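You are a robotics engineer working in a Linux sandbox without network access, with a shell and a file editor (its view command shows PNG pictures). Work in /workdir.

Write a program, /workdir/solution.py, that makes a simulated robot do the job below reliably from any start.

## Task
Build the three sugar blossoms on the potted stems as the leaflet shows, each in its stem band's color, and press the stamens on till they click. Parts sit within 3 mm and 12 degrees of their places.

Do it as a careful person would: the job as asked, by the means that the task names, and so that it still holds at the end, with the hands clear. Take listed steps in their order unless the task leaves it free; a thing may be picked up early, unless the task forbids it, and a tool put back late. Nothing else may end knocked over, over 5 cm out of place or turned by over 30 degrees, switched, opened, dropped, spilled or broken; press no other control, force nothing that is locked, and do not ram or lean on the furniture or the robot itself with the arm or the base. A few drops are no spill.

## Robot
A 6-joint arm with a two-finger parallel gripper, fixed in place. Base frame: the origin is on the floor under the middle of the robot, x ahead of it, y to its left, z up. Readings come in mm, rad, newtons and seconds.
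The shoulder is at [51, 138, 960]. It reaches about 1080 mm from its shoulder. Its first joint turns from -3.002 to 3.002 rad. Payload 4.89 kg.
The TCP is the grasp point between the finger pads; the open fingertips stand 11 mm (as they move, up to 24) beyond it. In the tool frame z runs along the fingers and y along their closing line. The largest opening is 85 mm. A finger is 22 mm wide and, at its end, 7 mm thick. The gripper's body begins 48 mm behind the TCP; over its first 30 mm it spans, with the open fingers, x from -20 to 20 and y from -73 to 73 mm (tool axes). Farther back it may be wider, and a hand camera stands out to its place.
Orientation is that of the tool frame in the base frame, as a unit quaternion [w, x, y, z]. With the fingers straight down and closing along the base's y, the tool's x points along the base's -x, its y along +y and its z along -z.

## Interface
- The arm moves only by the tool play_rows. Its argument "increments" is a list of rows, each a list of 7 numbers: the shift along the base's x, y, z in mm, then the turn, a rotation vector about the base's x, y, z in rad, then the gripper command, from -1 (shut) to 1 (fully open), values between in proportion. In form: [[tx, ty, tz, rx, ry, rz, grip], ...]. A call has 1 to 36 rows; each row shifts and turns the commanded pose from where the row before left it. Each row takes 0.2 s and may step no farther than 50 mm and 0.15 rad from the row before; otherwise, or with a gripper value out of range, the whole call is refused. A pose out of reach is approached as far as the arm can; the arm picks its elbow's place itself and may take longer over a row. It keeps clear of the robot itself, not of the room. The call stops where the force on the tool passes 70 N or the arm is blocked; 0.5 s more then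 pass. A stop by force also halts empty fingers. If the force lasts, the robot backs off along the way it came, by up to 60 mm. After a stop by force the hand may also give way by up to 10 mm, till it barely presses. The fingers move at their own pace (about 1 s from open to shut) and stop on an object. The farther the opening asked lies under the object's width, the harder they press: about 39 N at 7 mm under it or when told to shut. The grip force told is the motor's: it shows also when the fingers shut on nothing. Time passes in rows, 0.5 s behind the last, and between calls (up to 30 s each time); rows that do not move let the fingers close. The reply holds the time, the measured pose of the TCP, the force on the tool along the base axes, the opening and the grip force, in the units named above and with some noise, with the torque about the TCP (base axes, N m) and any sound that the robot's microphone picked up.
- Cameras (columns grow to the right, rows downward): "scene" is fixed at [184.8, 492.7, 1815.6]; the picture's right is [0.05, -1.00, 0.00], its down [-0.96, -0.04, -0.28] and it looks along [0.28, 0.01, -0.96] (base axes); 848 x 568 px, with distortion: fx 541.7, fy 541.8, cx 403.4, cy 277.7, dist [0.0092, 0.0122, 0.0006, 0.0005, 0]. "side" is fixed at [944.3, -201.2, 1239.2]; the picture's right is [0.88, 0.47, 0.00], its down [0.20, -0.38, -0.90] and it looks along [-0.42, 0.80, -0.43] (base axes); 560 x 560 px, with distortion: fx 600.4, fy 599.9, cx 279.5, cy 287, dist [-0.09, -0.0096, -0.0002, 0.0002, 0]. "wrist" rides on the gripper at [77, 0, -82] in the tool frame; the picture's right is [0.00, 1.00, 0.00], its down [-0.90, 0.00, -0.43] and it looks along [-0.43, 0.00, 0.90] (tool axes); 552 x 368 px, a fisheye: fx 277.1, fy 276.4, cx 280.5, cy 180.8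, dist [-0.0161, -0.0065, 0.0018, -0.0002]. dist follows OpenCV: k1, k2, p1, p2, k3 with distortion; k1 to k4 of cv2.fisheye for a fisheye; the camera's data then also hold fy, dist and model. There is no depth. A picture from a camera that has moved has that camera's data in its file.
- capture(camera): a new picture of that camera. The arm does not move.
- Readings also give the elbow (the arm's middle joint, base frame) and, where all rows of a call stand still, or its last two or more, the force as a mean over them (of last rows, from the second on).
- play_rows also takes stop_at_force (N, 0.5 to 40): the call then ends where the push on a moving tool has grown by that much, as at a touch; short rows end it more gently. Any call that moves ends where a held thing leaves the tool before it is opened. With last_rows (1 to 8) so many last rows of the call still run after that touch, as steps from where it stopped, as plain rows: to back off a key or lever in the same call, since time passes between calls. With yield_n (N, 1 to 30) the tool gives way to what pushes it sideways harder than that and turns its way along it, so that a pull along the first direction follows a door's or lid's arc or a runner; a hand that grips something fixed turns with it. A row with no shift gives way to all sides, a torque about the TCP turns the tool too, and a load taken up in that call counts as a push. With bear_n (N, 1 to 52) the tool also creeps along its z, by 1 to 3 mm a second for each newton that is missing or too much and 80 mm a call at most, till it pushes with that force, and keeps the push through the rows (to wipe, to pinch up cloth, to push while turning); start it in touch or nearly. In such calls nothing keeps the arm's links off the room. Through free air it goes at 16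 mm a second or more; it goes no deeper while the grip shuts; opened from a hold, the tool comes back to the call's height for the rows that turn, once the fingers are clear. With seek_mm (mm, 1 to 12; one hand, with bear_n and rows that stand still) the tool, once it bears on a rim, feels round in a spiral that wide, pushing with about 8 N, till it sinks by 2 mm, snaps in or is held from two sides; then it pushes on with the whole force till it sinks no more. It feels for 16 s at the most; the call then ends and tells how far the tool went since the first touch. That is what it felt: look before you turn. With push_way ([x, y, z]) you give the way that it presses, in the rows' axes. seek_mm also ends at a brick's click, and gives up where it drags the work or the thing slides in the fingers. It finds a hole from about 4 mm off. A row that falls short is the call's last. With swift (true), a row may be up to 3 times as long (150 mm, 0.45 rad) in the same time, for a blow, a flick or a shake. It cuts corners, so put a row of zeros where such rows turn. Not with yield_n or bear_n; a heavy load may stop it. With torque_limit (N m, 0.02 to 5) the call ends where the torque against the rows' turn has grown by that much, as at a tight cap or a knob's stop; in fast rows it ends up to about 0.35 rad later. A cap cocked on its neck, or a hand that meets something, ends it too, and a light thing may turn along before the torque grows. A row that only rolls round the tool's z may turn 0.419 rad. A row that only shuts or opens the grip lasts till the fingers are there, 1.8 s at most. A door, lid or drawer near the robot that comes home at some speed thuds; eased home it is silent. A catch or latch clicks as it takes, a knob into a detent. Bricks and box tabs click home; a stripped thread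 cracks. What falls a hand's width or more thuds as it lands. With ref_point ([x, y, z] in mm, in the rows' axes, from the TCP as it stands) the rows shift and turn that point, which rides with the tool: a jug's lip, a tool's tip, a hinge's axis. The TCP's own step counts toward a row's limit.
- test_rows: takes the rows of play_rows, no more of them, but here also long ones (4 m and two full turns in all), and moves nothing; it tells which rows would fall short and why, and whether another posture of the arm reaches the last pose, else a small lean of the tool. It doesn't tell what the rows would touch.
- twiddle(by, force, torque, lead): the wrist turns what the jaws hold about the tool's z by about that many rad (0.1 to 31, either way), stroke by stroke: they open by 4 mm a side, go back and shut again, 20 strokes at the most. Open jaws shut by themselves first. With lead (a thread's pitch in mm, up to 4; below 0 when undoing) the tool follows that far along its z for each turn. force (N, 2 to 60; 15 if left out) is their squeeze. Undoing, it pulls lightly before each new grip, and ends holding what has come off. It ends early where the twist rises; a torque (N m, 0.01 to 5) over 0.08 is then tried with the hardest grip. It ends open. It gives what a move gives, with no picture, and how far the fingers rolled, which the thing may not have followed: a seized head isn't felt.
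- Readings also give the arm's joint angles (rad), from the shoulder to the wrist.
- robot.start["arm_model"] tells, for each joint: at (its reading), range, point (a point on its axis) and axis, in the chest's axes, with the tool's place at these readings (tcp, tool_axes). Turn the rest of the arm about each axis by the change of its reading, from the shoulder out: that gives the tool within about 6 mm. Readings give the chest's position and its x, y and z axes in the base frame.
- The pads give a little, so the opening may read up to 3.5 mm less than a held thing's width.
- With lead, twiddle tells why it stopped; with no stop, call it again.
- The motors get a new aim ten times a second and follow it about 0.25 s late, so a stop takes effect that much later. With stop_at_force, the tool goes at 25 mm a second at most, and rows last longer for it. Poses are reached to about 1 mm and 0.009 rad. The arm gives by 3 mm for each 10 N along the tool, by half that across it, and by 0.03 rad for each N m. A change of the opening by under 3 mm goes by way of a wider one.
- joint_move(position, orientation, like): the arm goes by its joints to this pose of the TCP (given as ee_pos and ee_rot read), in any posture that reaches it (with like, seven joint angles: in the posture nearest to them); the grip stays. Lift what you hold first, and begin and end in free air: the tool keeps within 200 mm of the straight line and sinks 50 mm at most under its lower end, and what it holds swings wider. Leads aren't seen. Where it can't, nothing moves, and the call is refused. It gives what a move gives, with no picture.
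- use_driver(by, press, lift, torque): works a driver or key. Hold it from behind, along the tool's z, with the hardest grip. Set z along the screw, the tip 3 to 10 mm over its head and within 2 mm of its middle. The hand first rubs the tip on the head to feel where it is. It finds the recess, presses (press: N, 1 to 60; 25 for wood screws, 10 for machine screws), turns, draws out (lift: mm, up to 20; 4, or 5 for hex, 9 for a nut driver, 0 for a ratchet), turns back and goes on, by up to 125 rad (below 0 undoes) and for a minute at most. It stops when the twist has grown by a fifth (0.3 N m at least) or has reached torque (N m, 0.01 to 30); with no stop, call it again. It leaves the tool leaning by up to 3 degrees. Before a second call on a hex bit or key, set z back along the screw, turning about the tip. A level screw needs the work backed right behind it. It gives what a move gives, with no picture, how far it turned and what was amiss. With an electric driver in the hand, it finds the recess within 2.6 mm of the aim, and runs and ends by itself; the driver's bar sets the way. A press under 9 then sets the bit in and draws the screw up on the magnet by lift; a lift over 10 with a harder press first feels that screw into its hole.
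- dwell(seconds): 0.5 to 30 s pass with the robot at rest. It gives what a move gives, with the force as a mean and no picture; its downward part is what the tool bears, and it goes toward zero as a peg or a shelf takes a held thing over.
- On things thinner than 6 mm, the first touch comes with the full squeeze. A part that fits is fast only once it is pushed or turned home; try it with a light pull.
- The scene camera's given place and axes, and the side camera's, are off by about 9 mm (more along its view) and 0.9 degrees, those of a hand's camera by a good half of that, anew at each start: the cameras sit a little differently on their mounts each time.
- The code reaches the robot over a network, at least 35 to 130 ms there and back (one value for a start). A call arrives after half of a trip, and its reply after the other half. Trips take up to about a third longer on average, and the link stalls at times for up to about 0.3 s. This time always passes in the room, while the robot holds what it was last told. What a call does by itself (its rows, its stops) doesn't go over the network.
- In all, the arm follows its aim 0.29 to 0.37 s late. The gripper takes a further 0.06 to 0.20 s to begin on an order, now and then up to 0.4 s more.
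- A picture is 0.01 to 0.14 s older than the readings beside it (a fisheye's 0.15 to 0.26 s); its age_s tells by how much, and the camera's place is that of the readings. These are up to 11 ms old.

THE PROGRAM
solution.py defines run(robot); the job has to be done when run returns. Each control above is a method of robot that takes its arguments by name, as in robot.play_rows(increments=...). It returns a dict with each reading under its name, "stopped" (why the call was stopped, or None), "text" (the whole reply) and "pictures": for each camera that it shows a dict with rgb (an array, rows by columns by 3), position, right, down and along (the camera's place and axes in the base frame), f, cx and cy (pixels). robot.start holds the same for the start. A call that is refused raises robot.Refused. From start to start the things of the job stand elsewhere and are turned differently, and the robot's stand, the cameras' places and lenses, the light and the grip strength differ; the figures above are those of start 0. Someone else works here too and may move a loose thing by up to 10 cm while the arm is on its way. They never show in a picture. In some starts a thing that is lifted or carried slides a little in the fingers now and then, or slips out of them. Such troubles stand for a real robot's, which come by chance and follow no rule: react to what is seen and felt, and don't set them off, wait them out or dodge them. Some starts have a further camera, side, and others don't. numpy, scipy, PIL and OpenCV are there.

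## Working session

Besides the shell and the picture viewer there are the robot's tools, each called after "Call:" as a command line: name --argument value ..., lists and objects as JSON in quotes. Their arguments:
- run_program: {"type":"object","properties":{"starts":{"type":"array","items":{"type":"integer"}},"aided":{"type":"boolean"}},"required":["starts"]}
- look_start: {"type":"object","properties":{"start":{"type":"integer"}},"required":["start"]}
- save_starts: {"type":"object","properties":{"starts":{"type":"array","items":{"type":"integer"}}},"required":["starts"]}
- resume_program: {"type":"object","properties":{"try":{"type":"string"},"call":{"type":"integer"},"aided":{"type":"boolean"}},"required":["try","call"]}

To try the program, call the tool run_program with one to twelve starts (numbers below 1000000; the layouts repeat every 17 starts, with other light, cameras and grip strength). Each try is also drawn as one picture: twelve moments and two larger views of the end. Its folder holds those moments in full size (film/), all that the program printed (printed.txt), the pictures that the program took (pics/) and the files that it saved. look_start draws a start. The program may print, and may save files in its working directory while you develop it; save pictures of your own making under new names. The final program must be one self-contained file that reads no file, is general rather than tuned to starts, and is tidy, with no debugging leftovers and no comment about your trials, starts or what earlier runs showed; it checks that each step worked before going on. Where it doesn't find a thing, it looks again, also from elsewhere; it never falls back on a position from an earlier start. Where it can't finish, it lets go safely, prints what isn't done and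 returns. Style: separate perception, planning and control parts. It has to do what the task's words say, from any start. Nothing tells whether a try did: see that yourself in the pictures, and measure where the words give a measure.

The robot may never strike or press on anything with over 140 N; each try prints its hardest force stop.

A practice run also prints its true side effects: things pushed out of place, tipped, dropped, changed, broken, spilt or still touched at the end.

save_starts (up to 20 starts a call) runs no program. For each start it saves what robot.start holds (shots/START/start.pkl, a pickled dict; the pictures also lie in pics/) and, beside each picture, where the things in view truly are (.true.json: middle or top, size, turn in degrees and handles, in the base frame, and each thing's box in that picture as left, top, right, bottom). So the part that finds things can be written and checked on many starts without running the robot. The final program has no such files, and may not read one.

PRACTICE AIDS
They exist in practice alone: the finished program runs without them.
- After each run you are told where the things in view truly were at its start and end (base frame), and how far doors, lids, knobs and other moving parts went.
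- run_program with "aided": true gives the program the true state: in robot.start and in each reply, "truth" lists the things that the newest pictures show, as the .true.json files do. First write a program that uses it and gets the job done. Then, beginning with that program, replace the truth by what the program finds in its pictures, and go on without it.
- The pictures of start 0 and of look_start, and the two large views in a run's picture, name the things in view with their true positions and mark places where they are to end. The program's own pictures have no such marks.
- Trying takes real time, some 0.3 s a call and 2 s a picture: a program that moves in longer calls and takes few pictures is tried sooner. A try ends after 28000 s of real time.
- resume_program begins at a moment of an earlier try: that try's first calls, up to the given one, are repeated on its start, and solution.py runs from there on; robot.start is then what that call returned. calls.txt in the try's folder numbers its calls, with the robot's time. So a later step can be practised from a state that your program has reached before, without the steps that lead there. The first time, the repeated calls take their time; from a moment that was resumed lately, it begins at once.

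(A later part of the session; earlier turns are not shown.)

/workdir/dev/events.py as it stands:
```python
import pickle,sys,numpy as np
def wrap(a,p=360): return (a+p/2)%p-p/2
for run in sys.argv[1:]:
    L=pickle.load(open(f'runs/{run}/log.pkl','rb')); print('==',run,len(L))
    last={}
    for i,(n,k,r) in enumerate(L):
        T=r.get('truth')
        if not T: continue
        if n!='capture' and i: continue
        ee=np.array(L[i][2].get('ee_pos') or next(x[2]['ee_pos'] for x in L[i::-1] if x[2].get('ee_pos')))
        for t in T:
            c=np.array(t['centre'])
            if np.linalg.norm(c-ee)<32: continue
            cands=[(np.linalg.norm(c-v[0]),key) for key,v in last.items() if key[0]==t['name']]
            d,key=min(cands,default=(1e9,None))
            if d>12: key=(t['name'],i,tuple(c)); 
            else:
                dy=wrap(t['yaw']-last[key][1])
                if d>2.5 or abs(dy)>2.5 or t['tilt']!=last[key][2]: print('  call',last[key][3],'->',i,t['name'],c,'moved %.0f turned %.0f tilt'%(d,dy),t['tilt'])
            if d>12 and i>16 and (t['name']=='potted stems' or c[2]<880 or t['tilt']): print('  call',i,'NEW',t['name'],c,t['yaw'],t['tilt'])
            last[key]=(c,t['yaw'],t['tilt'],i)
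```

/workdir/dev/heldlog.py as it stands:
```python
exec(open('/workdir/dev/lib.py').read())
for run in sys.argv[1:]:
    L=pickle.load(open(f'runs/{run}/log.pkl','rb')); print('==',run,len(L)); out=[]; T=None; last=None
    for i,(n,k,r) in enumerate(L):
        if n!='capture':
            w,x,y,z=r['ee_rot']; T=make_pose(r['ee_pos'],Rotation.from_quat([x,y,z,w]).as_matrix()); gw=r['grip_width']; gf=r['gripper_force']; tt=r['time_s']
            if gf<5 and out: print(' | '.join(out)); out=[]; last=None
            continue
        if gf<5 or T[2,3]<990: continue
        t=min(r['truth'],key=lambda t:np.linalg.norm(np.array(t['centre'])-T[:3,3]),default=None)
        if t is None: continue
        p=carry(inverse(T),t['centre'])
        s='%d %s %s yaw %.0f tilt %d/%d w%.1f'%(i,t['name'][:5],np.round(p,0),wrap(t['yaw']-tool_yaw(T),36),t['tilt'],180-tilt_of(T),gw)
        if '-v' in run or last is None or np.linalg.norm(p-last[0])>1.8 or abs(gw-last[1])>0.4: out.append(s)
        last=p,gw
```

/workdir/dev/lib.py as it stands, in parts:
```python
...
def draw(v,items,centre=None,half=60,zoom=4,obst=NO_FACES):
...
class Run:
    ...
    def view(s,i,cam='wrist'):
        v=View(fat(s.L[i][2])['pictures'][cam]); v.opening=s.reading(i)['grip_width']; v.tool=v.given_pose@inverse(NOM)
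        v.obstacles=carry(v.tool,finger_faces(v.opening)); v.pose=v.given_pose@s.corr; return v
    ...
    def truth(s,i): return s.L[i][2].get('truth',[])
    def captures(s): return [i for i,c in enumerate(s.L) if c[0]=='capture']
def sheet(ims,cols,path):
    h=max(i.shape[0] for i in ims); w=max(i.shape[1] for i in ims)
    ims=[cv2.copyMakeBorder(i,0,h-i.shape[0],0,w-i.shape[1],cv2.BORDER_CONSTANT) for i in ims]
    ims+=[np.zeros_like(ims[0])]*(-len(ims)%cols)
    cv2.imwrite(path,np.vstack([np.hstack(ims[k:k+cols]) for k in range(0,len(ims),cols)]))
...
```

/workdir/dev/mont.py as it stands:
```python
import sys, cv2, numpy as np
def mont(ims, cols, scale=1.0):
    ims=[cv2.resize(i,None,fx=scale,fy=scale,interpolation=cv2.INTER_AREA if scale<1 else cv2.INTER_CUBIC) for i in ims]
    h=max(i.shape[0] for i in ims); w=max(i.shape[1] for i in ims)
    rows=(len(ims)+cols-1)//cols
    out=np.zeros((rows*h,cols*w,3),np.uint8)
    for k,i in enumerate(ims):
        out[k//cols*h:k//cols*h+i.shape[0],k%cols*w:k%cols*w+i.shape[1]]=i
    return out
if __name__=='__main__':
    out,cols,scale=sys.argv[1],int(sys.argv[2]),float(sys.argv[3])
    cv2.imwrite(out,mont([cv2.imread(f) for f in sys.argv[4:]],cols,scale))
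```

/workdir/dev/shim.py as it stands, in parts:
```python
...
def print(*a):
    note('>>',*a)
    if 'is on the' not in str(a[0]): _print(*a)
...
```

Call:
run_program --starts '[1,2,5,6,9,10,11,12,13,14,15,16]' --aided true

```text
start 1: the program ran to its end; ended at 705 s after 512 calls; force stops 0; side effects: none; picture: runs/012_start1/film.png
truly, at the start (base frame, mm): potted stems middle [480.0, 554.0, 851.0], turned 34.0 degrees; leaf pair middle [651.0, 367.0, 778.0], turned -55.0 degrees; calyx middle [570.0, 338.0, 781.0], turned -55.0 degrees; large petal ring middle [283.0, 701.0, 782.0], turned -47.0 degrees; small petal ring middle [281.0, 577.0, 782.0], turned -47.0 degrees; leaf pair middle [702.0, 293.0, 778.0], turned -55.0 degrees; calyx middle [596.0, 301.0, 781.0], turned -55.0 degrees; large petal ring middle [344.0, 635.0, 782.0], turned -47.0 degrees; small petal ring middle [159.0, 710.0, 782.0], turned -47.0 degrees; leaf pair middle [754.0, 219.0, 778.0], turned -55.0 degrees; calyx middle [622.0, 264.0, 781.0], turned -55.0 degrees; large petal ring middle [222.0, 768.0, 782.0], turned -47.0 degrees; small petal ring middle [220.0, 643.0, 782.0], turned -47.0 degrees; stamen middle [646.0, 226.0, 784.0], turned 125.0 degrees; stamen middle [672.0, 189.0, 784.0], turned 125.0 degrees; stamen middle [698.0, 153.0, 784.0], turned 125.0 degrees
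truly, at the end (base frame, mm): potted stems middle [480.0, 553.0, 851.0], turned 35.0 degrees; leaf pair middle [544.0, 593.0, 898.0], turned 34.0 degrees; calyx middle [544.0, 595.0, 907.0], turned 34.0 degrees; large petal ring middle [420.0, 507.0, 909.0], turned -38.0 degrees; small petal ring middle [419.0, 506.0, 915.0], turned -38.0 degrees; leaf pair middle [420.0, 507.0, 888.0], turned 34.0 degrees; calyx middle [419.0, 508.0, 897.0], turned 34.0 degrees; large petal ring middle [471.0, 567.0, 939.0], turned -37.0 degrees; small petal ring middle [470.0, 567.0, 945.0], turned -109.0 degrees; leaf pair middle [471.0, 567.0, 918.0], turned 35.0 degrees; calyx middle [469.0, 568.0, 927.0], turned 35.0 degrees; large petal ring middle [545.0, 593.0, 919.0], turned -111.0 degrees; small petal ring middle [544.0, 593.0, 925.0], turned -38.0 degrees; stamen middle [544.0, 593.0, 933.0], turned 165.0 degrees; stamen middle [419.0, 507.0, 923.0], turned 166.0 degrees; stamen middle [470.0, 566.0, 953.0], turned 164.0 degrees
real 1098 s, cpu 30 s, 130 pictures

start 2: the program ran to its end; ended at 739 s after 526 calls; force stops 0; side effects: none; picture: runs/012_start2/film.png
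truly, at the start (base frame, mm): potted stems middle [533.0, 680.0, 851.0], turned 130.0 degrees; leaf pair middle [587.0, 475.0, 778.0], turned -34.0 degrees; calyx middle [522.0, 419.0, 781.0], turned -34.0 degrees; large petal ring middle [290.0, 815.0, 782.0], turned -41.0 degrees; small petal ring middle [300.0, 691.0, 782.0], turned -41.0 degrees; leaf pair middle [661.0, 425.0, 778.0], turned -34.0 degrees; calyx middle [559.0, 394.0, 781.0], turned -34.0 degrees; large petal ring middle [357.0, 755.0, 782.0], turned -41.0 degrees; small petal ring middle [165.0, 810.0, 782.0], turned -41.0 degrees; leaf pair middle [736.0, 376.0, 778.0], turned -34.0 degrees; calyx middle [597.0, 369.0, 781.0], turned -34.0 degrees; large petal ring middle [222.0, 874.0, 782.0], turned -41.0 degrees; small petal ring middle [233.0, 751.0, 782.0], turned -41.0 degrees; stamen middle [634.0, 343.0, 784.0], turned 146.0 degrees; stamen middle [671.0, 318.0, 784.0], turned 146.0 degrees; stamen middle [708.0, 293.0, 784.0], turned 146.0 degrees
truly, at the end (base frame, mm): potted stems middle [532.0, 680.0, 851.0], turned 131.0 degrees; leaf pair middle [485.0, 740.0, 898.0], turned 131.0 degrees; calyx middle [483.0, 740.0, 907.0], turned 57.0 degrees; large petal ring middle [586.0, 626.0, 909.0], turned -86.0 degrees; small petal ring middle [584.0, 625.0, 915.0], turned -86.0 degrees; leaf pair middle [585.0, 625.0, 888.0], turned 131.0 degrees; calyx middle [585.0, 627.0, 897.0], turned -13.0 degrees; large petal ring middle [521.0, 669.0, 939.0], turned -85.0 degrees; small petal ring middle [519.0, 669.0, 945.0], turned -88.0 degrees; leaf pair middle [520.0, 669.0, 918.0], turned 131.0 degrees; calyx middle [520.0, 670.0, 927.0], turned -13.0 degrees; large petal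 ring middle [486.0, 739.0, 919.0], turned -87.0 degrees; small petal ring middle [484.0, 739.0, 925.0], turned -87.0 degrees; stamen middle [485.0, 740.0, 933.0], turned 157.0 degrees; stamen middle [585.0, 625.0, 923.0], turned 156.0 degrees; stamen middle [520.0, 669.0, 953.0], turned 157.0 degrees
real 1104 s, cpu 31 s, 130 pictures

start 5: the program ran to its end; ended at 734 s after 535 calls; force stops 0; side effects: none; picture: runs/012_start5/film.png
truly, at the start (base frame, mm): potted stems middle [613.0, 706.0, 851.0], turned 109.0 degrees; leaf pair middle [737.0, 573.0, 778.0], turned -47.0 degrees; calyx middle [662.0, 533.0, 781.0], turned -47.0 degrees; large petal ring middle [404.0, 875.0, 782.0], turned -45.0 degrees; small petal ring middle [407.0, 751.0, 782.0], turned -45.0 degrees; leaf pair middle [799.0, 507.0, 778.0], turned -47.0 degrees; calyx middle [692.0, 500.0, 781.0], turned -47.0 degrees; large petal ring middle [468.0, 811.0, 782.0], turned -45.0 degrees; small petal ring middle [279.0, 878.0, 782.0], turned -45.0 degrees; leaf pair middle [860.0, 441.0, 778.0], turned -47.0 degrees; calyx middle [723.0, 467.0, 781.0], turned -47.0 degrees; large petal ring middle [340.0, 938.0, 782.0], turned -45.0 degrees; small petal ring middle [343.0, 814.0, 782.0], turned -45.0 degrees; stamen middle [753.0, 433.0, 784.0], turned 133.0 degrees; stamen middle [783.0, 400.0, 784.0], turned 133.0 degrees; stamen middle [814.0, 367.0, 784.0], turned 133.0 degrees
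truly, at the end (base frame, mm): potted stems middle [614.0, 706.0, 851.0], turned 110.0 degrees; leaf pair middle [591.0, 779.0, 898.0], turned -72.0 degrees; calyx middle [593.0, 778.0, 907.0], turned -106.0 degrees; large petal ring middle [644.0, 636.0, 909.0], turned -34.0 degrees; small petal ring middle [643.0, 636.0, 915.0], turned -34.0 degrees; leaf pair middle [643.0, 637.0, 888.0], turned 110.0 degrees; calyx middle [643.0, 637.0, 897.0], turned 38.0 degrees; large petal ring middle [599.0, 702.0, 939.0], turned -35.0 degrees; small petal ring middle [598.0, 701.0, 945.0], turned -106.0 degrees; leaf pair middle [599.0, 700.0, 918.0], turned 109.0 degrees; calyx middle [600.0, 702.0, 927.0], turned -35.0 degrees; large petal ring middle [592.0, 780.0, 919.0], turned -31.0 degrees; small petal ring middle [591.0, 779.0, 925.0], turned -31.0 degrees; stamen middle [591.0, 779.0, 933.0], turned 135.0 degrees; stamen middle [643.0, 636.0, 923.0], turned 138.0 degrees; stamen middle [599.0, 701.0, 953.0], turned -172.0 degrees
real 1134 s, cpu 30 s, 130 pictures

start 6: the program ran to its end; ended at 754 s after 526 calls; force stops 0; side effects: none; picture: runs/012_start6/film.png
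truly, at the start (base frame, mm): potted stems middle [530.0, 706.0, 851.0], turned -121.0 degrees; leaf pair middle [648.0, 629.0, 778.0], turned -48.0 degrees; calyx middle [572.0, 590.0, 781.0], turned -48.0 degrees; large petal ring middle [363.0, 887.0, 782.0], turned -51.0 degrees; small petal ring middle [353.0, 764.0, 782.0], turned -51.0 degrees; leaf pair middle [709.0, 562.0, 778.0], turned -48.0 degrees; calyx middle [602.0, 556.0, 781.0], turned -48.0 degrees; large petal ring middle [419.0, 818.0, 782.0], turned -51.0 degrees; small petal ring middle [239.0, 903.0, 782.0], turned -51.0 degrees; leaf pair middle [769.0, 496.0, 778.0], turned -48.0 degrees; calyx middle [632.0, 523.0, 781.0], turned -48.0 degrees; large petal ring middle [306.0, 957.0, 782.0], turned -51.0 degrees; small petal ring middle [296.0, 833.0, 782.0], turned -51.0 degrees; stamen middle [662.0, 489.0, 784.0], turned 132.0 degrees; stamen middle [692.0, 456.0, 784.0], turned 132.0 degrees; stamen middle [723.0, 423.0, 784.0], turned 132.0 degrees
truly, at the end (base frame, mm): potted stems middle [530.0, 706.0, 851.0], turned -122.0 degrees; leaf pair middle [487.0, 644.0, 898.0], turned -122.0 degrees; calyx middle [488.0, 643.0, 907.0], turned -122.0 degrees; large petal ring middle [567.0, 773.0, 909.0], turned -50.0 degrees; small petal ring middle [566.0, 772.0, 915.0], turned -50.0 degrees; leaf pair middle [566.0, 773.0, 888.0], turned 65.0 degrees; calyx middle [566.0, 774.0, 897.0], turned 24.0 degrees; large petal ring middle [544.0, 698.0, 939.0], turned -50.0 degrees; small petal ring middle [542.0, 697.0, 945.0], turned -49.0 degrees; leaf pair middle [543.0, 697.0, 918.0], turned 58.0 degrees; calyx middle [542.0, 699.0, 927.0], turned 22.0 degrees; large petal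 ring middle [487.0, 644.0, 919.0], turned -52.0 degrees; small petal ring middle [486.0, 643.0, 925.0], turned -52.0 degrees; stamen middle [486.0, 643.0, 933.0], turned 162.0 degrees; stamen middle [566.0, 773.0, 923.0], turned 163.0 degrees; stamen middle [543.0, 698.0, 953.0], turned 163.0 degrees
real 1123 s, cpu 29 s, 130 pictures

start 9: the program ran to its end; ended at 572 s after 425 calls; force stops 0; side effects: none; picture: runs/012_start9/film.png
truly, at the start (base frame, mm): potted stems middle [552.0, 602.0, 851.0], turned -149.0 degrees; leaf pair middle [666.0, 420.0, 778.0], turned -56.0 degrees; calyx middle [585.0, 393.0, 781.0], turned -56.0 degrees; large petal ring middle [342.0, 734.0, 782.0], turned -48.0 degrees; small petal ring middle [339.0, 610.0, 782.0], turned -48.0 degrees; leaf pair middle [716.0, 345.0, 778.0], turned -56.0 degrees; calyx middle [609.0, 355.0, 781.0], turned -56.0 degrees; large petal ring middle [402.0, 668.0, 782.0], turned -48.0 degrees; small petal ring middle [218.0, 743.0, 782.0], turned -48.0 degrees; leaf pair middle [765.0, 270.0, 778.0], turned -56.0 degrees; calyx middle [634.0, 318.0, 781.0], turned -56.0 degrees; large petal ring middle [281.0, 801.0, 782.0], turned -48.0 degrees; small petal ring middle [278.0, 677.0, 782.0], turned -48.0 degrees; stamen middle [658.0, 280.0, 784.0], turned 124.0 degrees; stamen middle [683.0, 242.0, 784.0], turned 124.0 degrees; stamen middle [708.0, 205.0, 784.0], turned 124.0 degrees
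truly, at the end (base frame, mm): potted stems middle [551.0, 602.0, 851.0], turned -149.0 degrees; leaf pair middle [484.0, 567.0, 898.0], turned -150.0 degrees; calyx middle [486.0, 567.0, 907.0], turned -78.0 degrees; large petal ring middle [616.0, 644.0, 909.0], turned -77.0 degrees; small petal ring middle [614.0, 644.0, 915.0], turned -77.0 degrees; leaf pair middle [614.0, 644.0, 888.0], turned 30.0 degrees; calyx middle [614.0, 646.0, 897.0], turned -5.0 degrees; large petal ring middle [560.0, 589.0, 939.0], turned -77.0 degrees; small petal ring middle [559.0, 589.0, 945.0], turned -77.0 degrees; leaf pair middle [559.0, 588.0, 918.0], turned 30.0 degrees; calyx middle [559.0, 590.0, 927.0], turned -5.0 degrees; large petal ring middle [485.0, 566.0, 919.0], turned -78.0 degrees; small petal ring middle [483.0, 566.0, 925.0], turned -77.0 degrees; stamen middle [629.0, 339.0, 768.0], turned 123.0 degrees; stamen middle [683.0, 242.0, 784.0], turned 124.0 degrees; stamen middle [708.0, 205.0, 784.0], turned 124.0 degrees
Trying again: a move was cut short (stopped in row 8: the held thing left the tool; the commanded pose is now the measured one).
Trying again: the yellow stamen is not in the hand.
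Not finished: the yellow stamen was not found.
real 814 s, cpu 25 s, 112 pictures

start 10: the program ran to its end; ended at 741 s after 511 calls; force stops 0; side effects: none; picture: runs/012_start10/film.png
truly, at the start (base frame, mm): potted stems middle [513.0, 622.0, 851.0], turned -158.0 degrees; leaf pair middle [653.0, 468.0, 778.0], turned -60.0 degrees; calyx middle [571.0, 446.0, 781.0], turned -60.0 degrees; large petal ring middle [319.0, 799.0, 782.0], turned -42.0 degrees; small petal ring middle [328.0, 675.0, 782.0], turned -42.0 degrees; leaf pair middle [698.0, 390.0, 778.0], turned -60.0 degrees; calyx middle [593.0, 407.0, 781.0], turned -60.0 degrees; large petal ring middle [385.0, 739.0, 782.0], turned -42.0 degrees; small petal ring middle [194.0, 796.0, 782.0], turned -42.0 degrees; leaf pair middle [743.0, 312.0, 778.0], turned -60.0 degrees; calyx middle [615.0, 368.0, 781.0], turned -60.0 degrees; large petal ring middle [252.0, 859.0, 782.0], turned -42.0 degrees; small petal ring middle [261.0, 735.0, 782.0], turned -42.0 degrees; stamen middle [636.0, 328.0, 784.0], turned 120.0 degrees; stamen middle [659.0, 289.0, 784.0], turned 120.0 degrees; stamen middle [681.0, 250.0, 784.0], turned 120.0 degrees
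truly, at the end (base frame, mm): potted stems middle [513.0, 622.0, 851.0], turned -158.0 degrees; leaf pair middle [441.0, 597.0, 898.0], turned -159.0 degrees; calyx middle [443.0, 597.0, 907.0], turned -87.0 degrees; large petal ring middle [583.0, 654.0, 909.0], turned -86.0 degrees; small petal ring middle [581.0, 654.0, 915.0], turned -86.0 degrees; leaf pair middle [581.0, 654.0, 888.0], turned -158.0 degrees; calyx middle [583.0, 655.0, 897.0], turned -86.0 degrees; large petal ring middle [520.0, 607.0, 939.0], turned -86.0 degrees; small petal ring middle [517.0, 607.0, 945.0], turned -87.0 degrees; leaf pair middle [519.0, 607.0, 918.0], turned 22.0 degrees; calyx middle [519.0, 608.0, 927.0], turned -15.0 degrees; large petal ring middle [442.0, 597.0, 919.0], turned -87.0 degrees; small petal ring middle [440.0, 596.0, 925.0], turned -87.0 degrees; stamen middle [441.0, 597.0, 933.0], turned 124.0 degrees; stamen middle [581.0, 654.0, 923.0], turned 122.0 degrees; stamen middle [519.0, 607.0, 953.0], turned 123.0 degrees
real 1113 s, cpu 30 s, 130 pictures

start 11: the program ran to its end; ended at 250 s after 155 calls; force stops 0; side effects: spray leaves is still touched; picture: runs/012_start11/film.png
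truly, at the start (base frame, mm): potted stems middle [566.0, 581.0, 851.0], turned -89.0 degrees; leaf pair middle [686.0, 444.0, 778.0], turned -45.0 degrees; calyx middle [612.0, 402.0, 781.0], turned -45.0 degrees; large petal ring middle [287.0, 752.0, 782.0], turned -46.0 degrees; small petal ring middle [289.0, 627.0, 782.0], turned -46.0 degrees; leaf pair middle [749.0, 381.0, 778.0], turned -45.0 degrees; calyx middle [643.0, 370.0, 781.0], turned -45.0 degrees; large petal ring middle [350.0, 687.0, 782.0], turned -46.0 degrees; small petal ring middle [163.0, 756.0, 782.0], turned -46.0 degrees; leaf pair middle [813.0, 317.0, 778.0], turned -45.0 degrees; calyx middle [675.0, 338.0, 781.0], turned -45.0 degrees; large petal ring middle [224.0, 816.0, 782.0], turned -46.0 degrees; small petal ring middle [226.0, 692.0, 782.0], turned -46.0 degrees; stamen middle [706.0, 305.0, 784.0], turned 135.0 degrees; stamen middle [738.0, 273.0, 784.0], turned 135.0 degrees; stamen middle [769.0, 242.0, 784.0], turned 135.0 degrees
truly, at the end (base frame, mm): potted stems middle [566.0, 581.0, 851.0], turned -89.0 degrees; leaf pair middle [563.0, 504.0, 898.0], turned 91.0 degrees; calyx middle [612.0, 402.0, 781.0], turned -45.0 degrees; large petal ring middle [287.0, 752.0, 782.0], turned -46.0 degrees; small petal ring middle [289.0, 627.0, 782.0], turned -46.0 degrees; leaf pair middle [433.0, 519.0, 1020.0], turned 25.0 degrees; calyx middle [643.0, 370.0, 781.0], turned -45.0 degrees; large petal ring middle [350.0, 687.0, 782.0], turned -46.0 degrees; small petal ring middle [163.0, 756.0, 782.0], turned -46.0 degrees; leaf pair middle [813.0, 317.0, 778.0], turned -45.0 degrees; calyx middle [675.0, 338.0, 781.0], turned -45.0 degrees; large petal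 ring middle [224.0, 816.0, 782.0], turned -46.0 degrees; small petal ring middle [226.0, 692.0, 782.0], turned -46.0 degrees; stamen middle [706.0, 305.0, 784.0], turned 135.0 degrees; stamen middle [738.0, 273.0, 784.0], turned 135.0 degrees; stamen middle [769.0, 242.0, 784.0], turned 135.0 degrees
Trying again: the pot was out of sight.
Trying again: the pot was out of sight.
Trying again: the pot was out of sight.
Trying again: the pot was out of sight.
Trying again: the pot was out of sight.
Trying again: the pot was out of sight.
Trying again: the pot was out of sight.
Trying again: the pot was out of sight.
Trying again: the pot was out of sight.
Trying again: the pot was out of sight.
Trying again: the pot was out of sight.
Trying again: the pot was out of sight.
Not finished: the green leaf pair could not be put on.
real 381 s, cpu 16 s, 67 pictures

start 12: the program ran to its end; ended at 728 s after 528 calls; force stops 0; side effects: none; picture: runs/012_start12/film.png
truly, at the start (base frame, mm): potted stems middle [705.0, 566.0, 851.0], turned -164.0 degrees; leaf pair middle [823.0, 403.0, 778.0], turned -41.0 degrees; calyx middle [752.0, 355.0, 781.0], turned -41.0 degrees; large petal ring middle [473.0, 751.0, 782.0], turned -56.0 degrees; small petal ring middle [451.0, 629.0, 782.0], turned -56.0 degrees; leaf pair middle [892.0, 344.0, 778.0], turned -41.0 degrees; calyx middle [786.0, 326.0, 781.0], turned -41.0 degrees; large petal ring middle [523.0, 676.0, 782.0], turned -56.0 degrees; small petal ring middle [352.0, 779.0, 782.0], turned -56.0 degrees; leaf pair middle [960.0, 285.0, 778.0], turned -41.0 degrees; calyx middle [820.0, 296.0, 781.0], turned -41.0 degrees; large petal ring middle [423.0, 826.0, 782.0], turned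 -56.0 degrees; small petal ring middle [401.0, 704.0, 782.0], turned -56.0 degrees; stamen middle [854.0, 266.0, 784.0], turned 139.0 degrees; stamen middle [888.0, 236.0, 784.0], turned 139.0 degrees; stamen middle [922.0, 207.0, 784.0], turned 139.0 degrees
truly, at the end (base frame, mm): potted stems middle [704.0, 566.0, 851.0], turned -164.0 degrees; leaf pair middle [631.0, 549.0, 898.0], turned 16.0 degrees; calyx middle [631.0, 550.0, 907.0], turned -20.0 degrees; large petal ring middle [777.0, 590.0, 909.0], turned -94.0 degrees; small petal ring middle [776.0, 591.0, 915.0], turned -94.0 degrees; leaf pair middle [776.0, 591.0, 888.0], turned 16.0 degrees; calyx middle [777.0, 592.0, 897.0], turned -19.0 degrees; large petal ring middle [709.0, 551.0, 939.0], turned -93.0 degrees; small petal ring middle [708.0, 550.0, 945.0], turned -93.0 degrees; leaf pair middle [708.0, 551.0, 918.0], turned 16.0 degrees; calyx middle [709.0, 551.0, 927.0], turned -21.0 degrees; large petal ring middle [631.0, 549.0, 919.0], turned -92.0 degrees; small petal ring middle [630.0, 549.0, 925.0], turned -93.0 degrees; stamen middle [630.0, 549.0, 933.0], turned 180.0 degrees; stamen middle [776.0, 591.0, 923.0], turned 170.0 degrees; stamen middle [709.0, 551.0, 953.0], turned 170.0 degrees
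real 1103 s, cpu 29 s, 130 pictures

start 13: the program ran to its end; ended at 304 s after 196 calls; force stops 0; side effects: none; picture: runs/012_start13/film.png
truly, at the start (base frame, mm): potted stems middle [580.0, 679.0, 851.0], turned -109.0 degrees; leaf pair middle [684.0, 490.0, 778.0], turned -39.0 degrees; calyx middle [614.0, 440.0, 781.0], turned -39.0 degrees; large petal ring middle [366.0, 872.0, 782.0], turned -44.0 degrees; small petal ring middle [372.0, 747.0, 782.0], turned -44.0 degrees; leaf pair middle [754.0, 434.0, 778.0], turned -39.0 degrees; calyx middle [649.0, 412.0, 781.0], turned -39.0 degrees; large petal ring middle [431.0, 809.0, 782.0], turned -44.0 degrees; small petal ring middle [241.0, 871.0, 782.0], turned -44.0 degrees; leaf pair middle [824.0, 377.0, 778.0], turned -39.0 degrees; calyx middle [684.0, 384.0, 781.0], turned -39.0 degrees; large petal ring middle [301.0, 934.0, 782.0], turned -44.0 degrees; small petal ring middle [307.0, 809.0, 782.0], turned -44.0 degrees; stamen middle [719.0, 354.0, 784.0], turned 141.0 degrees; stamen middle [754.0, 326.0, 784.0], turned 141.0 degrees; stamen middle [789.0, 298.0, 784.0], turned 141.0 degrees
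truly, at the end (base frame, mm): potted stems middle [579.0, 680.0, 851.0], turned -109.0 degrees; leaf pair middle [551.0, 610.0, 898.0], turned 71.0 degrees; calyx middle [550.0, 610.0, 907.0], turned 35.0 degrees; large petal ring middle [366.0, 872.0, 782.0], turned -44.0 degrees; small petal ring middle [372.0, 747.0, 782.0], turned -44.0 degrees; leaf pair middle [600.0, 754.0, 888.0], turned -111.0 degrees; calyx middle [599.0, 755.0, 897.0], turned 34.0 degrees; large petal ring middle [431.0, 809.0, 782.0], turned -44.0 degrees; small petal ring middle [241.0, 871.0, 782.0], turned -44.0 degrees; leaf pair middle [594.0, 675.0, 918.0], turned 71.0 degrees; calyx middle [663.0, 400.0, 768.0], turned 74.0 degrees; large petal ring middle [301.0, 934.0, 782.0], turned -44.0 degrees; small petal ring middle [307.0, 809.0, 782.0], turned -44.0 degrees; stamen middle [719.0, 354.0, 784.0], turned 141.0 degrees; stamen middle [754.0, 326.0, 784.0], turned 141.0 degrees; stamen middle [789.0, 298.0, 784.0], turned 141.0 degrees
Trying again: a move was cut short (stopped in row 9: the held thing left the tool; the commanded pose is now the measured one).
Trying again: the green calyx is not in the hand.
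Not finished: the green calyx was not found.
real 414 s, cpu 14 s, 56 pictures

start 14: the program ran to its end; ended at 700 s after 513 calls; force stops 0; side effects: none; picture: runs/012_start14/film.png
truly, at the start (base frame, mm): potted stems middle [590.0, 660.0, 851.0], turned 32.0 degrees; leaf pair middle [723.0, 461.0, 778.0], turned -40.0 degrees; calyx middle [653.0, 412.0, 781.0], turned -40.0 degrees; large petal ring middle [419.0, 814.0, 782.0], turned -60.0 degrees; small petal ring middle [390.0, 693.0, 782.0], turned -60.0 degrees; leaf pair middle [792.0, 404.0, 778.0], turned -40.0 degrees; calyx middle [687.0, 383.0, 781.0], turned -40.0 degrees; large petal ring middle [464.0, 736.0, 782.0], turned -60.0 degrees; small petal ring middle [300.0, 849.0, 782.0], turned -60.0 degrees; leaf pair middle [861.0, 346.0, 778.0], turned -40.0 degrees; calyx middle [722.0, 354.0, 781.0], turned -40.0 degrees; large petal ring middle [374.0, 892.0, 782.0], turned -60.0 degrees; small petal ring middle [345.0, 771.0, 782.0], turned -60.0 degrees; stamen middle [755.0, 325.0, 784.0], turned 140.0 degrees; stamen middle [790.0, 296.0, 784.0], turned 140.0 degrees; stamen middle [825.0, 267.0, 784.0], turned 140.0 degrees
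truly, at the end (base frame, mm): potted stems middle [589.0, 660.0, 851.0], turned 32.0 degrees; leaf pair middle [655.0, 697.0, 898.0], turned 32.0 degrees; calyx middle [655.0, 698.0, 907.0], turned 32.0 degrees; large petal ring middle [528.0, 616.0, 909.0], turned -40.0 degrees; small petal ring middle [526.0, 615.0, 915.0], turned -40.0 degrees; leaf pair middle [527.0, 615.0, 888.0], turned 32.0 degrees; calyx middle [527.0, 617.0, 897.0], turned 32.0 degrees; large petal ring middle [582.0, 674.0, 939.0], turned -40.0 degrees; small petal ring middle [580.0, 673.0, 945.0], turned -111.0 degrees; leaf pair middle [581.0, 674.0, 918.0], turned 32.0 degrees; calyx middle [580.0, 674.0, 927.0], turned 32.0 degrees; large petal ring middle [656.0, 696.0, 919.0], turned -113.0 degrees; small petal ring middle [655.0, 697.0, 925.0], turned -111.0 degrees; stamen middle [656.0, 697.0, 933.0], turned 162.0 degrees; stamen middle [527.0, 616.0, 923.0], turned 162.0 degrees; stamen middle [581.0, 673.0, 953.0], turned 161.0 degrees
real 1069 s, cpu 29 s, 130 pictures

start 15: the program ran to its end; ended at 712 s after 521 calls; force stops 0; side effects: none; picture: runs/012_start15/film.png
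truly, at the start (base frame, mm): potted stems middle [566.0, 654.0, 851.0], turned 19.0 degrees; leaf pair middle [630.0, 471.0, 778.0], turned -42.0 degrees; calyx middle [558.0, 425.0, 781.0], turned -42.0 degrees; large petal ring middle [376.0, 821.0, 782.0], turned -47.0 degrees; small petal ring middle [374.0, 697.0, 782.0], turned -47.0 degrees; leaf pair middle [697.0, 411.0, 778.0], turned -42.0 degrees; calyx middle [592.0, 395.0, 781.0], turned -42.0 degrees; large petal ring middle [437.0, 755.0, 782.0], turned -47.0 degrees; small petal ring middle [252.0, 828.0, 782.0], turned -47.0 degrees; leaf pair middle [764.0, 351.0, 778.0], turned -42.0 degrees; calyx middle [625.0, 365.0, 781.0], turned -42.0 degrees; large petal ring middle [314.0, 887.0, 782.0], turned -47.0 degrees; small petal ring middle [313.0, 762.0, 782.0], turned -47.0 degrees; stamen middle [658.0, 334.0, 784.0], turned 138.0 degrees; stamen middle [691.0, 304.0, 784.0], turned 138.0 degrees; stamen middle [725.0, 274.0, 784.0], turned 138.0 degrees
truly, at the end (base frame, mm): potted stems middle [565.0, 654.0, 851.0], turned 19.0 degrees; leaf pair middle [638.0, 675.0, 898.0], turned 18.0 degrees; calyx middle [638.0, 676.0, 907.0], turned 18.0 degrees; large petal ring middle [495.0, 626.0, 909.0], turned -53.0 degrees; small petal ring middle [494.0, 625.0, 915.0], turned -55.0 degrees; leaf pair middle [494.0, 625.0, 888.0], turned 19.0 degrees; calyx middle [494.0, 626.0, 897.0], turned 18.0 degrees; large petal ring middle [561.0, 669.0, 939.0], turned -54.0 degrees; small petal ring middle [560.0, 668.0, 945.0], turned -52.0 degrees; leaf pair middle [559.0, 669.0, 918.0], turned 18.0 degrees; calyx middle [560.0, 670.0, 927.0], turned 18.0 degrees; large petal ring middle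 [639.0, 676.0, 919.0], turned -54.0 degrees; small petal ring middle [637.0, 674.0, 925.0], turned -54.0 degrees; stamen middle [638.0, 675.0, 933.0], turned 149.0 degrees; stamen middle [495.0, 625.0, 923.0], turned 148.0 degrees; stamen middle [560.0, 669.0, 953.0], turned 150.0 degrees
real 1098 s, cpu 28 s, 130 pictures

start 16: the program ran to its end; ended at 699 s after 500 calls; force stops 0; side effects: none; picture: runs/012_start16/film.png
truly, at the start (base frame, mm): potted stems middle [523.0, 550.0, 851.0], turned 76.0 degrees; leaf pair middle [639.0, 427.0, 778.0], turned -46.0 degrees; calyx middle [563.0, 386.0, 781.0], turned -46.0 degrees; large petal ring middle [257.0, 741.0, 782.0], turned -35.0 degrees; small petal ring middle [281.0, 619.0, 782.0], turned -35.0 degrees; leaf pair middle [701.0, 362.0, 778.0], turned -46.0 degrees; calyx middle [595.0, 353.0, 781.0], turned -46.0 degrees; large petal ring middle [330.0, 690.0, 782.0], turned -35.0 degrees; small petal ring middle [134.0, 723.0, 782.0], turned -35.0 degrees; leaf pair middle [763.0, 297.0, 778.0], turned -46.0 degrees; calyx middle [626.0, 321.0, 781.0], turned -46.0 degrees; large petal ring middle [183.0, 793.0, 782.0], turned -35.0 degrees; small petal ring middle [207.0, 671.0, 782.0], turned -35.0 degrees; stamen middle [656.0, 287.0, 784.0], turned 134.0 degrees; stamen middle [687.0, 255.0, 784.0], turned 134.0 degrees; stamen middle [718.0, 222.0, 784.0], turned 134.0 degrees
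truly, at the end (base frame, mm): potted stems middle [523.0, 550.0, 851.0], turned 76.0 degrees; leaf pair middle [545.0, 622.0, 898.0], turned 76.0 degrees; calyx middle [544.0, 624.0, 907.0], turned 4.0 degrees; large petal ring middle [509.0, 476.0, 909.0], turned -68.0 degrees; small petal ring middle [507.0, 475.0, 915.0], turned -68.0 degrees; leaf pair middle [508.0, 476.0, 888.0], turned 75.0 degrees; calyx middle [508.0, 477.0, 897.0], turned 5.0 degrees; large petal ring middle [508.0, 555.0, 939.0], turned -68.0 degrees; small petal ring middle [506.0, 553.0, 945.0], turned -66.0 degrees; leaf pair middle [507.0, 554.0, 918.0], turned 76.0 degrees; calyx middle [507.0, 555.0, 927.0], turned 4.0 degrees; large petal ring middle [546.0, 623.0, 919.0], turned -68.0 degrees; small petal ring middle [544.0, 622.0, 925.0], turned -66.0 degrees; stamen middle [545.0, 623.0, 933.0], turned 153.0 degrees; stamen middle [508.0, 476.0, 923.0], turned 155.0 degrees; stamen middle [507.0, 554.0, 953.0], turned 154.0 degrees
real 1065 s, cpu 29 s, 130 pictures
```

```bash
cd /workdir && grep -h -n "!!\|>>" runs/012_start9/notes.txt runs/012_start13/notes.txt | grep -v "is on the\|snap" | cut -c1-220; tail -n 22 runs/012_start11/notes.txt | cut -c1-200 | head -9; python dev/heldlog.py $(ls -d runs/012_* | xargs -n1 basename) | awk '/==/ || / \| /' | cut -c1-260
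```

```text
269:416 t557 !! play_rows ['heard: thud', 'stopped in row 8: the held thing left the tool; the commanded pose is now the measured one'] [575.9, 452.4, 1007.0] 7.80
270:416 t557 >> Trying again: a move was cut short (stopped in row 8: the held thing left the tool; the commanded pose is now the measured one).
271:416 t557 >> Trying again: the yellow stamen is not in the hand.
272:425 t571 >> Not finished: the yellow stamen was not found.
122:187 t290 !! play_rows ['heard: thud', 'stopped in row 9: the held thing left the tool; the commanded pose is now the measured one'] [641.9, 583.9, 1010.3] 21.50
123:187 t290 >> Trying again: a move was cut short (stopped in row 9: the held thing left the tool; the commanded pose is now the measured one).
124:187 t290 >> Trying again: the green calyx is not in the hand.
125:196 t304 >> Not finished: the green calyx was not found.
123 t201 >> Trying again: the pot was out of sight.
127 t207 held green leaf pair False edge 0.52 [0.52 0.52 0.08 0.03 0.52] [ 0.06  0.   -0.01 -0.09  0.16 -0.1 ]
127 t207 confirm pot edge 0.57 250.66 colour 0.72 0.11 [561.21 579.14 749.94] -88.79
127 t207 discover pot 0.13 [583.82 625.16 749.93] 172.00
131 t213 confirm pot edge 0.50 660.39 colour 0.83 0.99 [561.34 579.64 749.94] -88.88
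131 t213 >> Trying again: the pot was out of sight.
135 t220 held green leaf pair False edge 0.51 [0.51 0.52 0.08 0.03 0.51] [ 0.02 -0.    0.01  0.03 -0.04 -0.02]
135 t220 confirm pot edge 0.57 259.94 colour 0.81 0.14 [561.25 579.33 749.93] -88.77
135 t220 discover pot 0.13 [583.84 625.14 749.94] 172.00
== 012_start1 513
== 012_start10 512
== 012_start11 156
== 012_start12 529
== 012_start13 197
== 012_start14 514
== 012_start15 522
== 012_start16 501
== 012_start2 527
== 012_start5 536
== 012_start6 527
457 stame [ 1. -0. 22.] yaw -5 tilt 8/19 w12.2 | 459 stame [ 2.  0. 24.] yaw -3 tilt 8/19 w12.2
== 012_start9 426
```

```bash
cd /workdir && cat > /tmp/st.py <<'E'
import glob,re,numpy as np,collections,sys
np.set_printoptions(precision=2,suppress=True,linewidth=200)
S=collections.defaultdict(list)
for f in sorted(glob.glob('/workdir/runs/%s_*/notes.txt'%sys.argv[1])):
    for l in open(f):
        w=l.split()[2:]; num=lambda s:[float(x) for x in re.findall(r'-?\d+\.?\d*',s)]
        r=' '.join(w)
        if w[0]=='stays': S['stays'].append(num(r))
        if w[0]=='held': S['held %s %s'%(w[2],'fresh' if 'True' in w else 'later')].append([num(r)[0]]+num(r)[-6:])
        if w[0]=='part': n=num(r); S['part %s %s'%(w[2],'pin' if 'pick' in prev2 else 'stem')].append(n[:8])
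        if w[0]=='spindle': S['spindle'].append(num(r)[1:6])
        if w[0]=='confirm': S['confirm '+w[1]].append(num(r)[:4])
        if w[0]=='lowered': S['lowered'].append(num(r)[:6])
        if w[0]=='lead': S['lead'].append(num(r)[:2])
        if w[0] in('pick','lowered'): prev2=w[0]
for k in sorted(S):
    v=np.array(S[k]); print('%-20s'%k,len(v),'min',v.min(0),'med',np.median(v,0),'max',v.max(0))
E
python /tmp/st.py 012 | cut -c1-230; cat runs/012_*/notes.txt | grep -c "snap"; grep -c "NO CLICK" runs/012_*/notes.txt | grep -v ":0"
```

```text
confirm board        180 min [0.31 7.18 0.54 0.49] med [  0.46 198.96   0.82   1.  ] max [  0.59 598.33   0.95   1.  ]
confirm pot          342 min [  0.31 244.55   0.54   0.11] med [  0.41 711.51   0.76   0.63] max [   0.58 2237.57    0.92    1.  ]
held calyx fresh     33 min [ 0.26 -0.5  -0.25 -0.08 -0.89 -1.29 -0.82] med [ 0.32 -0.2   0.27 -0.02  0.17  0.12 -0.02] max [0.41 0.2  0.76 0.05 0.83 1.25 0.65]
held calyx later     64 min [ 0.32 -0.38 -0.21 -1.38 -0.89 -2.01 -0.69] med [ 0.42  0.01  0.01 -0.02  0.04 -0.07  0.04] max [0.47 0.12 0.09 2.9  1.2  4.32 0.52]
held large fresh     30 min [ 0.29 -0.68 -0.52 -0.13 -0.44 -0.57 -1.43] med [ 0.34 -0.06  0.7  -0.01  0.12 -0.15  0.06] max [0.42 0.56 0.96 0.08 0.73 0.53 0.65]
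held large later     60 min [ 0.25 -0.09 -0.17 -0.2  -0.61 -0.47 -0.72] med [ 0.34 -0.01 -0.01  0.08 -0.06  0.06 -0.04] max [0.42 0.59 0.16 1.95 0.49 1.09 0.66]
held leaf fresh      35 min [ 0.34 -0.52 -0.13 -0.22 -1.51 -2.53 -0.95] med [ 0.41 -0.14  0.39 -0.07 -0.35 -0.38  0.06] max [0.55 0.29 0.69 0.05 0.81 1.14 0.54]
held leaf later      80 min [ 0.27 -0.07 -0.09 -0.36 -0.56 -2.49 -0.64] med [ 0.46  0.07  0.   -0.04 -0.04  0.11 -0.05] max [0.55 0.2  0.09 2.33 0.66 3.81 0.57]
held small fresh     30 min [ 0.27 -0.55 -0.41 -0.07 -0.56 -0.7  -0.43] med [ 0.38 -0.15  0.22  0.    0.28 -0.26  0.11] max [0.47 0.26 0.87 0.07 1.86 0.25 0.42]
held small later     60 min [ 0.23 -0.1  -0.25 -0.51 -2.03 -2.75 -1.  ] med [ 0.33 -0.01  0.    0.04 -0.01  0.24  0.01] max [0.47 0.41 0.59 2.51 0.77 2.32 0.67]
held stamen fresh    28 min [ 0.26 -1.38 -0.58 -0.03  0.    0.    0.  ] med [ 0.32  0.04  0.02 -0.01  0.    0.    0.  ] max [0.51 1.13 0.68 0.01 0.   0.   0.  ]
held stamen later    54 min [ 0.19 -0.11 -0.51 -1.52  0.    0.    0.  ] med [0.34 0.   0.12 0.2  0.   0.   0.  ] max [0.52 0.52 0.72 2.3  0.   0.   0.  ]
lead                 153 min [-0.75 -0.37] med [0. 0.] max [0.8 0.8]
lowered              153 min [-1.32 -1.08 -0.09 -1.42 -1.05 -0.38] med [0.01 0.18 1.24 0.06 0.07 0.02] max [ 1.16  1.61 13.35  1.73  1.46  2.11]
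part calyx pin       33 min [  0.3  174.8    0.61   1.    -0.53  -0.1   -0.34  -0.2 ] med [  0.43 185.76   0.78   1.     0.04   0.2    0.42   0.13] max [  0.51 192.29   0.91   1.     0.51   0.73   1.     0.55]
part calyx stem      32 min [ 0.27 72.79  0.28  0.86 -0.63 -0.45 -0.1  -2.6 ] med [ 0.35 93.34  0.65  0.93 -0.06  0.01  0.01 -0.29] max [  0.43 110.79   0.78   1.     0.5    0.7    0.11   1.59]
part large pin       30 min [  0.4  223.05   0.78   1.    -0.65  -0.28  -0.54  -0.12] med [  0.5  234.66   0.86   1.    -0.04   0.12   0.35   0.15] max [  0.56 244.8    0.94   1.     0.28   0.55   1.17   0.59]
part large stem      30 min [  0.34 120.86   0.47   0.96  -0.9   -0.5   -0.38  -1.31] med [  0.52 135.45   0.83   1.    -0.28  -0.1    0.49  -0.17] max [  0.68 147.32   0.95   1.     0.52   0.54   1.44   0.61]
part leaf pin        35 min [  0.43 218.55   0.69   1.    -0.55  -0.13  -0.64  -0.17] med [  0.53 223.73   0.85   1.     0.23   0.13   0.64   0.05] max [  0.6  231.86   0.9    1.     0.56   0.74   1.5    0.45]
part leaf stem       34 min [ 0.38 90.74  0.59  0.95 -0.51 -0.46 -0.27 -1.8 ] med [  0.51 111.98   0.83   0.95  -0.04   0.11   0.12  -0.36] max [  0.58 129.8    0.94   1.     0.59   0.77   0.45   0.13]
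part small pin       30 min [  0.38 182.63   0.74   1.    -0.5   -0.14  -0.82  -0.2 ] med [  0.48 194.92   0.85   1.    -0.13   0.28   0.01   0.1 ] max [  0.6  206.47   0.94   1.     0.29   0.66   1.19   0.3 ]
part small stem      30 min [ 0.17 98.94  0.37  1.   -0.64 -0.53 -0.08 -2.69] med [  0.26 113.08   0.72   1.     0.06  -0.04   0.09  -0.06] max [  0.43 129.16   0.89   1.     0.61   0.6    0.26   1.37]
part stamen pin      28 min [ 0.38 22.73  0.44  1.   -1.41 -0.29 -0.03  0.  ] med [ 0.49 26.34  0.63  1.    0.41  0.47  0.04  0.  ] max [ 0.65 34.33  0.77  1.    2.08  1.81  0.19  0.  ]
part stamen stem     27 min [ 0.23 11.52  0.59  0.6  -0.38 -0.29 -0.01  0.  ] med [ 0.36 18.39  0.73  1.    0.2   0.08  0.02  0.  ] max [ 0.7  23.02  0.82  1.    0.91  0.79  0.04  0.  ]
spindle              153 min [ 0.19 35.37 -0.71 -0.71 -0.56] med [  0.41 141.66  -0.07  -0.06   0.06] max [  0.6  292.72   0.41   0.39   0.71]
stays                306 min [  0.22 135.11  -0.87  -0.53  -0.43] med [  0.39 477.35   0.06   0.16   0.02] max [  0.52 867.61   0.79   0.99   0.71]
27
```

```bash
cd /workdir && python dev/events.py $(ls -d runs/012_* | xargs -n1 basename) | grep -v "^==" | cut -c1-150 | head -20; cat > /tmp/d1.py <<'E'
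exec(open('/workdir/dev/lib.py').read())
ims=[]
for name,kind in (('012_start9','stamen'),('012_start13','calyx'),('011_start2','large petal ring')):
    R=Run(name); caps=R.captures()
    for i in caps[-7:]:
        print(name,i,R.L[i][1],[(t['centre'],t['yaw'],t['tilt'],t.get('size')) for t in R.truth(i) if t['name']==kind and (t['centre'][2]<775 or t['centre'][2]>990)])
    if name[2]=='1': continue
    for i in caps[-5:-1]:
        v=R.view(i); t=[t for t in R.truth(caps[-1])+R.truth(caps[-2]) if t['name']==kind and t['centre'][2]<775][0]
        ims.append(draw(v,[],t['centre'],50,3))
    for n,k,r in R.L[caps[-6]+1:caps[-5]]: print(n,len(k['increments']),r['time_s'],r['ee_pos'],r['grip_width'],r['stopped'])
sheet(ims,4,'/tmp/d1.png')
E
python /tmp/d1.py | cut -c1-200
```

```text
  call 189 NEW calyx [663. 400. 768.] 74.0 63
  call 210 NEW calyx [581. 675. 927.] 32.0 2
  call 228 -> 237 calyx [581. 675. 927.] moved 0 turned 0 tilt 0
  call 144 NEW calyx [639. 676. 907.] 18.0 1
  call 162 -> 171 calyx [639. 676. 907.] moved 0 turned 0 tilt 0
  call 335 -> 350 large petal ring [592. 781. 919.] moved 1 turned 3 tilt 0
  call 162 -> 177 leaf pair [566. 774. 888.] moved 1 turned 7 tilt 0
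  call 418 NEW stamen [629. 339. 768.] 123.0 0
012_start9 408 {'camera': 'wrist'} []
012_start9 413 {'camera': 'wrist'} []
012_start9 418 {'camera': 'wrist'} [([629.0, 339.0, 768.0], 123.0, 0, [13.0, 13.0, 18.0])]
012_start9 420 {'camera': 'wrist'} [([629.0, 339.0, 768.0], 123.0, 0, [13.0, 13.0, 18.0])]
012_start9 422 {'camera': 'wrist'} [([629.0, 339.0, 768.0], 123.0, 0, [13.0, 13.0, 18.0])]
012_start9 424 {'camera': 'wrist'} [([629.0, 339.0, 768.0], 123.0, 0, [13.0, 13.0, 18.0])]
012_start9 425 {'camera': 'scene'} [([629.0, 339.0, 768.0], 123.0, 0, [13.0, 13.0, 18.0])]
play_rows 3 552.8 [657.9, 280.1, 819.8] 12.6 None
play_rows 6 554.7 [657.7, 280.1, 1005.8] 12.6 None
play_rows 11 556.8 [575.9, 452.4, 1007.0] 7.8 stopped in row 8: the held thing left the tool; the commanded pose is now the measured one
play_rows 6 558.7 [511.2, 400.6, 1008.8] 7.8 None
012_start13 178 {'camera': 'wrist'} []
012_start13 184 {'camera': 'wrist'} []
012_start13 189 {'camera': 'wrist'} [([663.0, 400.0, 768.0], 74.0, 63, [28.0, 26.0, 12.0])]
012_start13 191 {'camera': 'wrist'} [([663.0, 400.0, 768.0], 74.0, 63, [28.0, 26.0, 12.0])]
012_start13 193 {'camera': 'wrist'} [([663.0, 400.0, 768.0], 74.0, 63, [28.0, 26.0, 12.0])]
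012_start13 195 {'camera': 'wrist'} [([663.0, 400.0, 768.0], 74.0, 63, [28.0, 26.0, 12.0])]
012_start13 196 {'camera': 'scene'} [([663.0, 400.0, 768.0], 74.0, 63, [28.0, 26.0, 12.0])]
play_rows 3 285.3 [681.8, 384.0, 815.5] 25.8 None
play_rows 6 287.3 [681.6, 385.9, 1009.2] 25.8 None
play_rows 10 289.5 [641.9, 583.9, 1010.3] 21.5 stopped in row 9: the held thing left the tool; the commanded pose is now the measured one
play_rows 6 291.5 [586.0, 521.8, 1007.4] 21.5 None
011_start2 280 {'camera': 'wrist'} [([517.0, 548.0, 999.0], -28.0, 8, [58.0, 55.0, 14.0])]
011_start2 282 {'camera': 'wrist'} [([423.0, 612.0, 999.0], -77.0, 8, [58.0, 55.0, 14.0])]
011_start2 284 {'camera': 'wrist'} []
011_start2 286 {'camera': 'wrist'} []
011_start2 288 {'camera': 'wrist'} [([517.0, 549.0, 1000.0], -28.0, 8, [58.0, 55.0, 14.0])]
011_start2 291 {'camera': 'wrist'} [([470.0, 657.0, 758.0], -175.0, 22, [58.0, 55.0, 14.0])]
011_start2 293 {'camera': 'wrist'} [([470.0, 657.0, 758.0], -175.0, 22, [58.0, 55.0, 14.0])]
```

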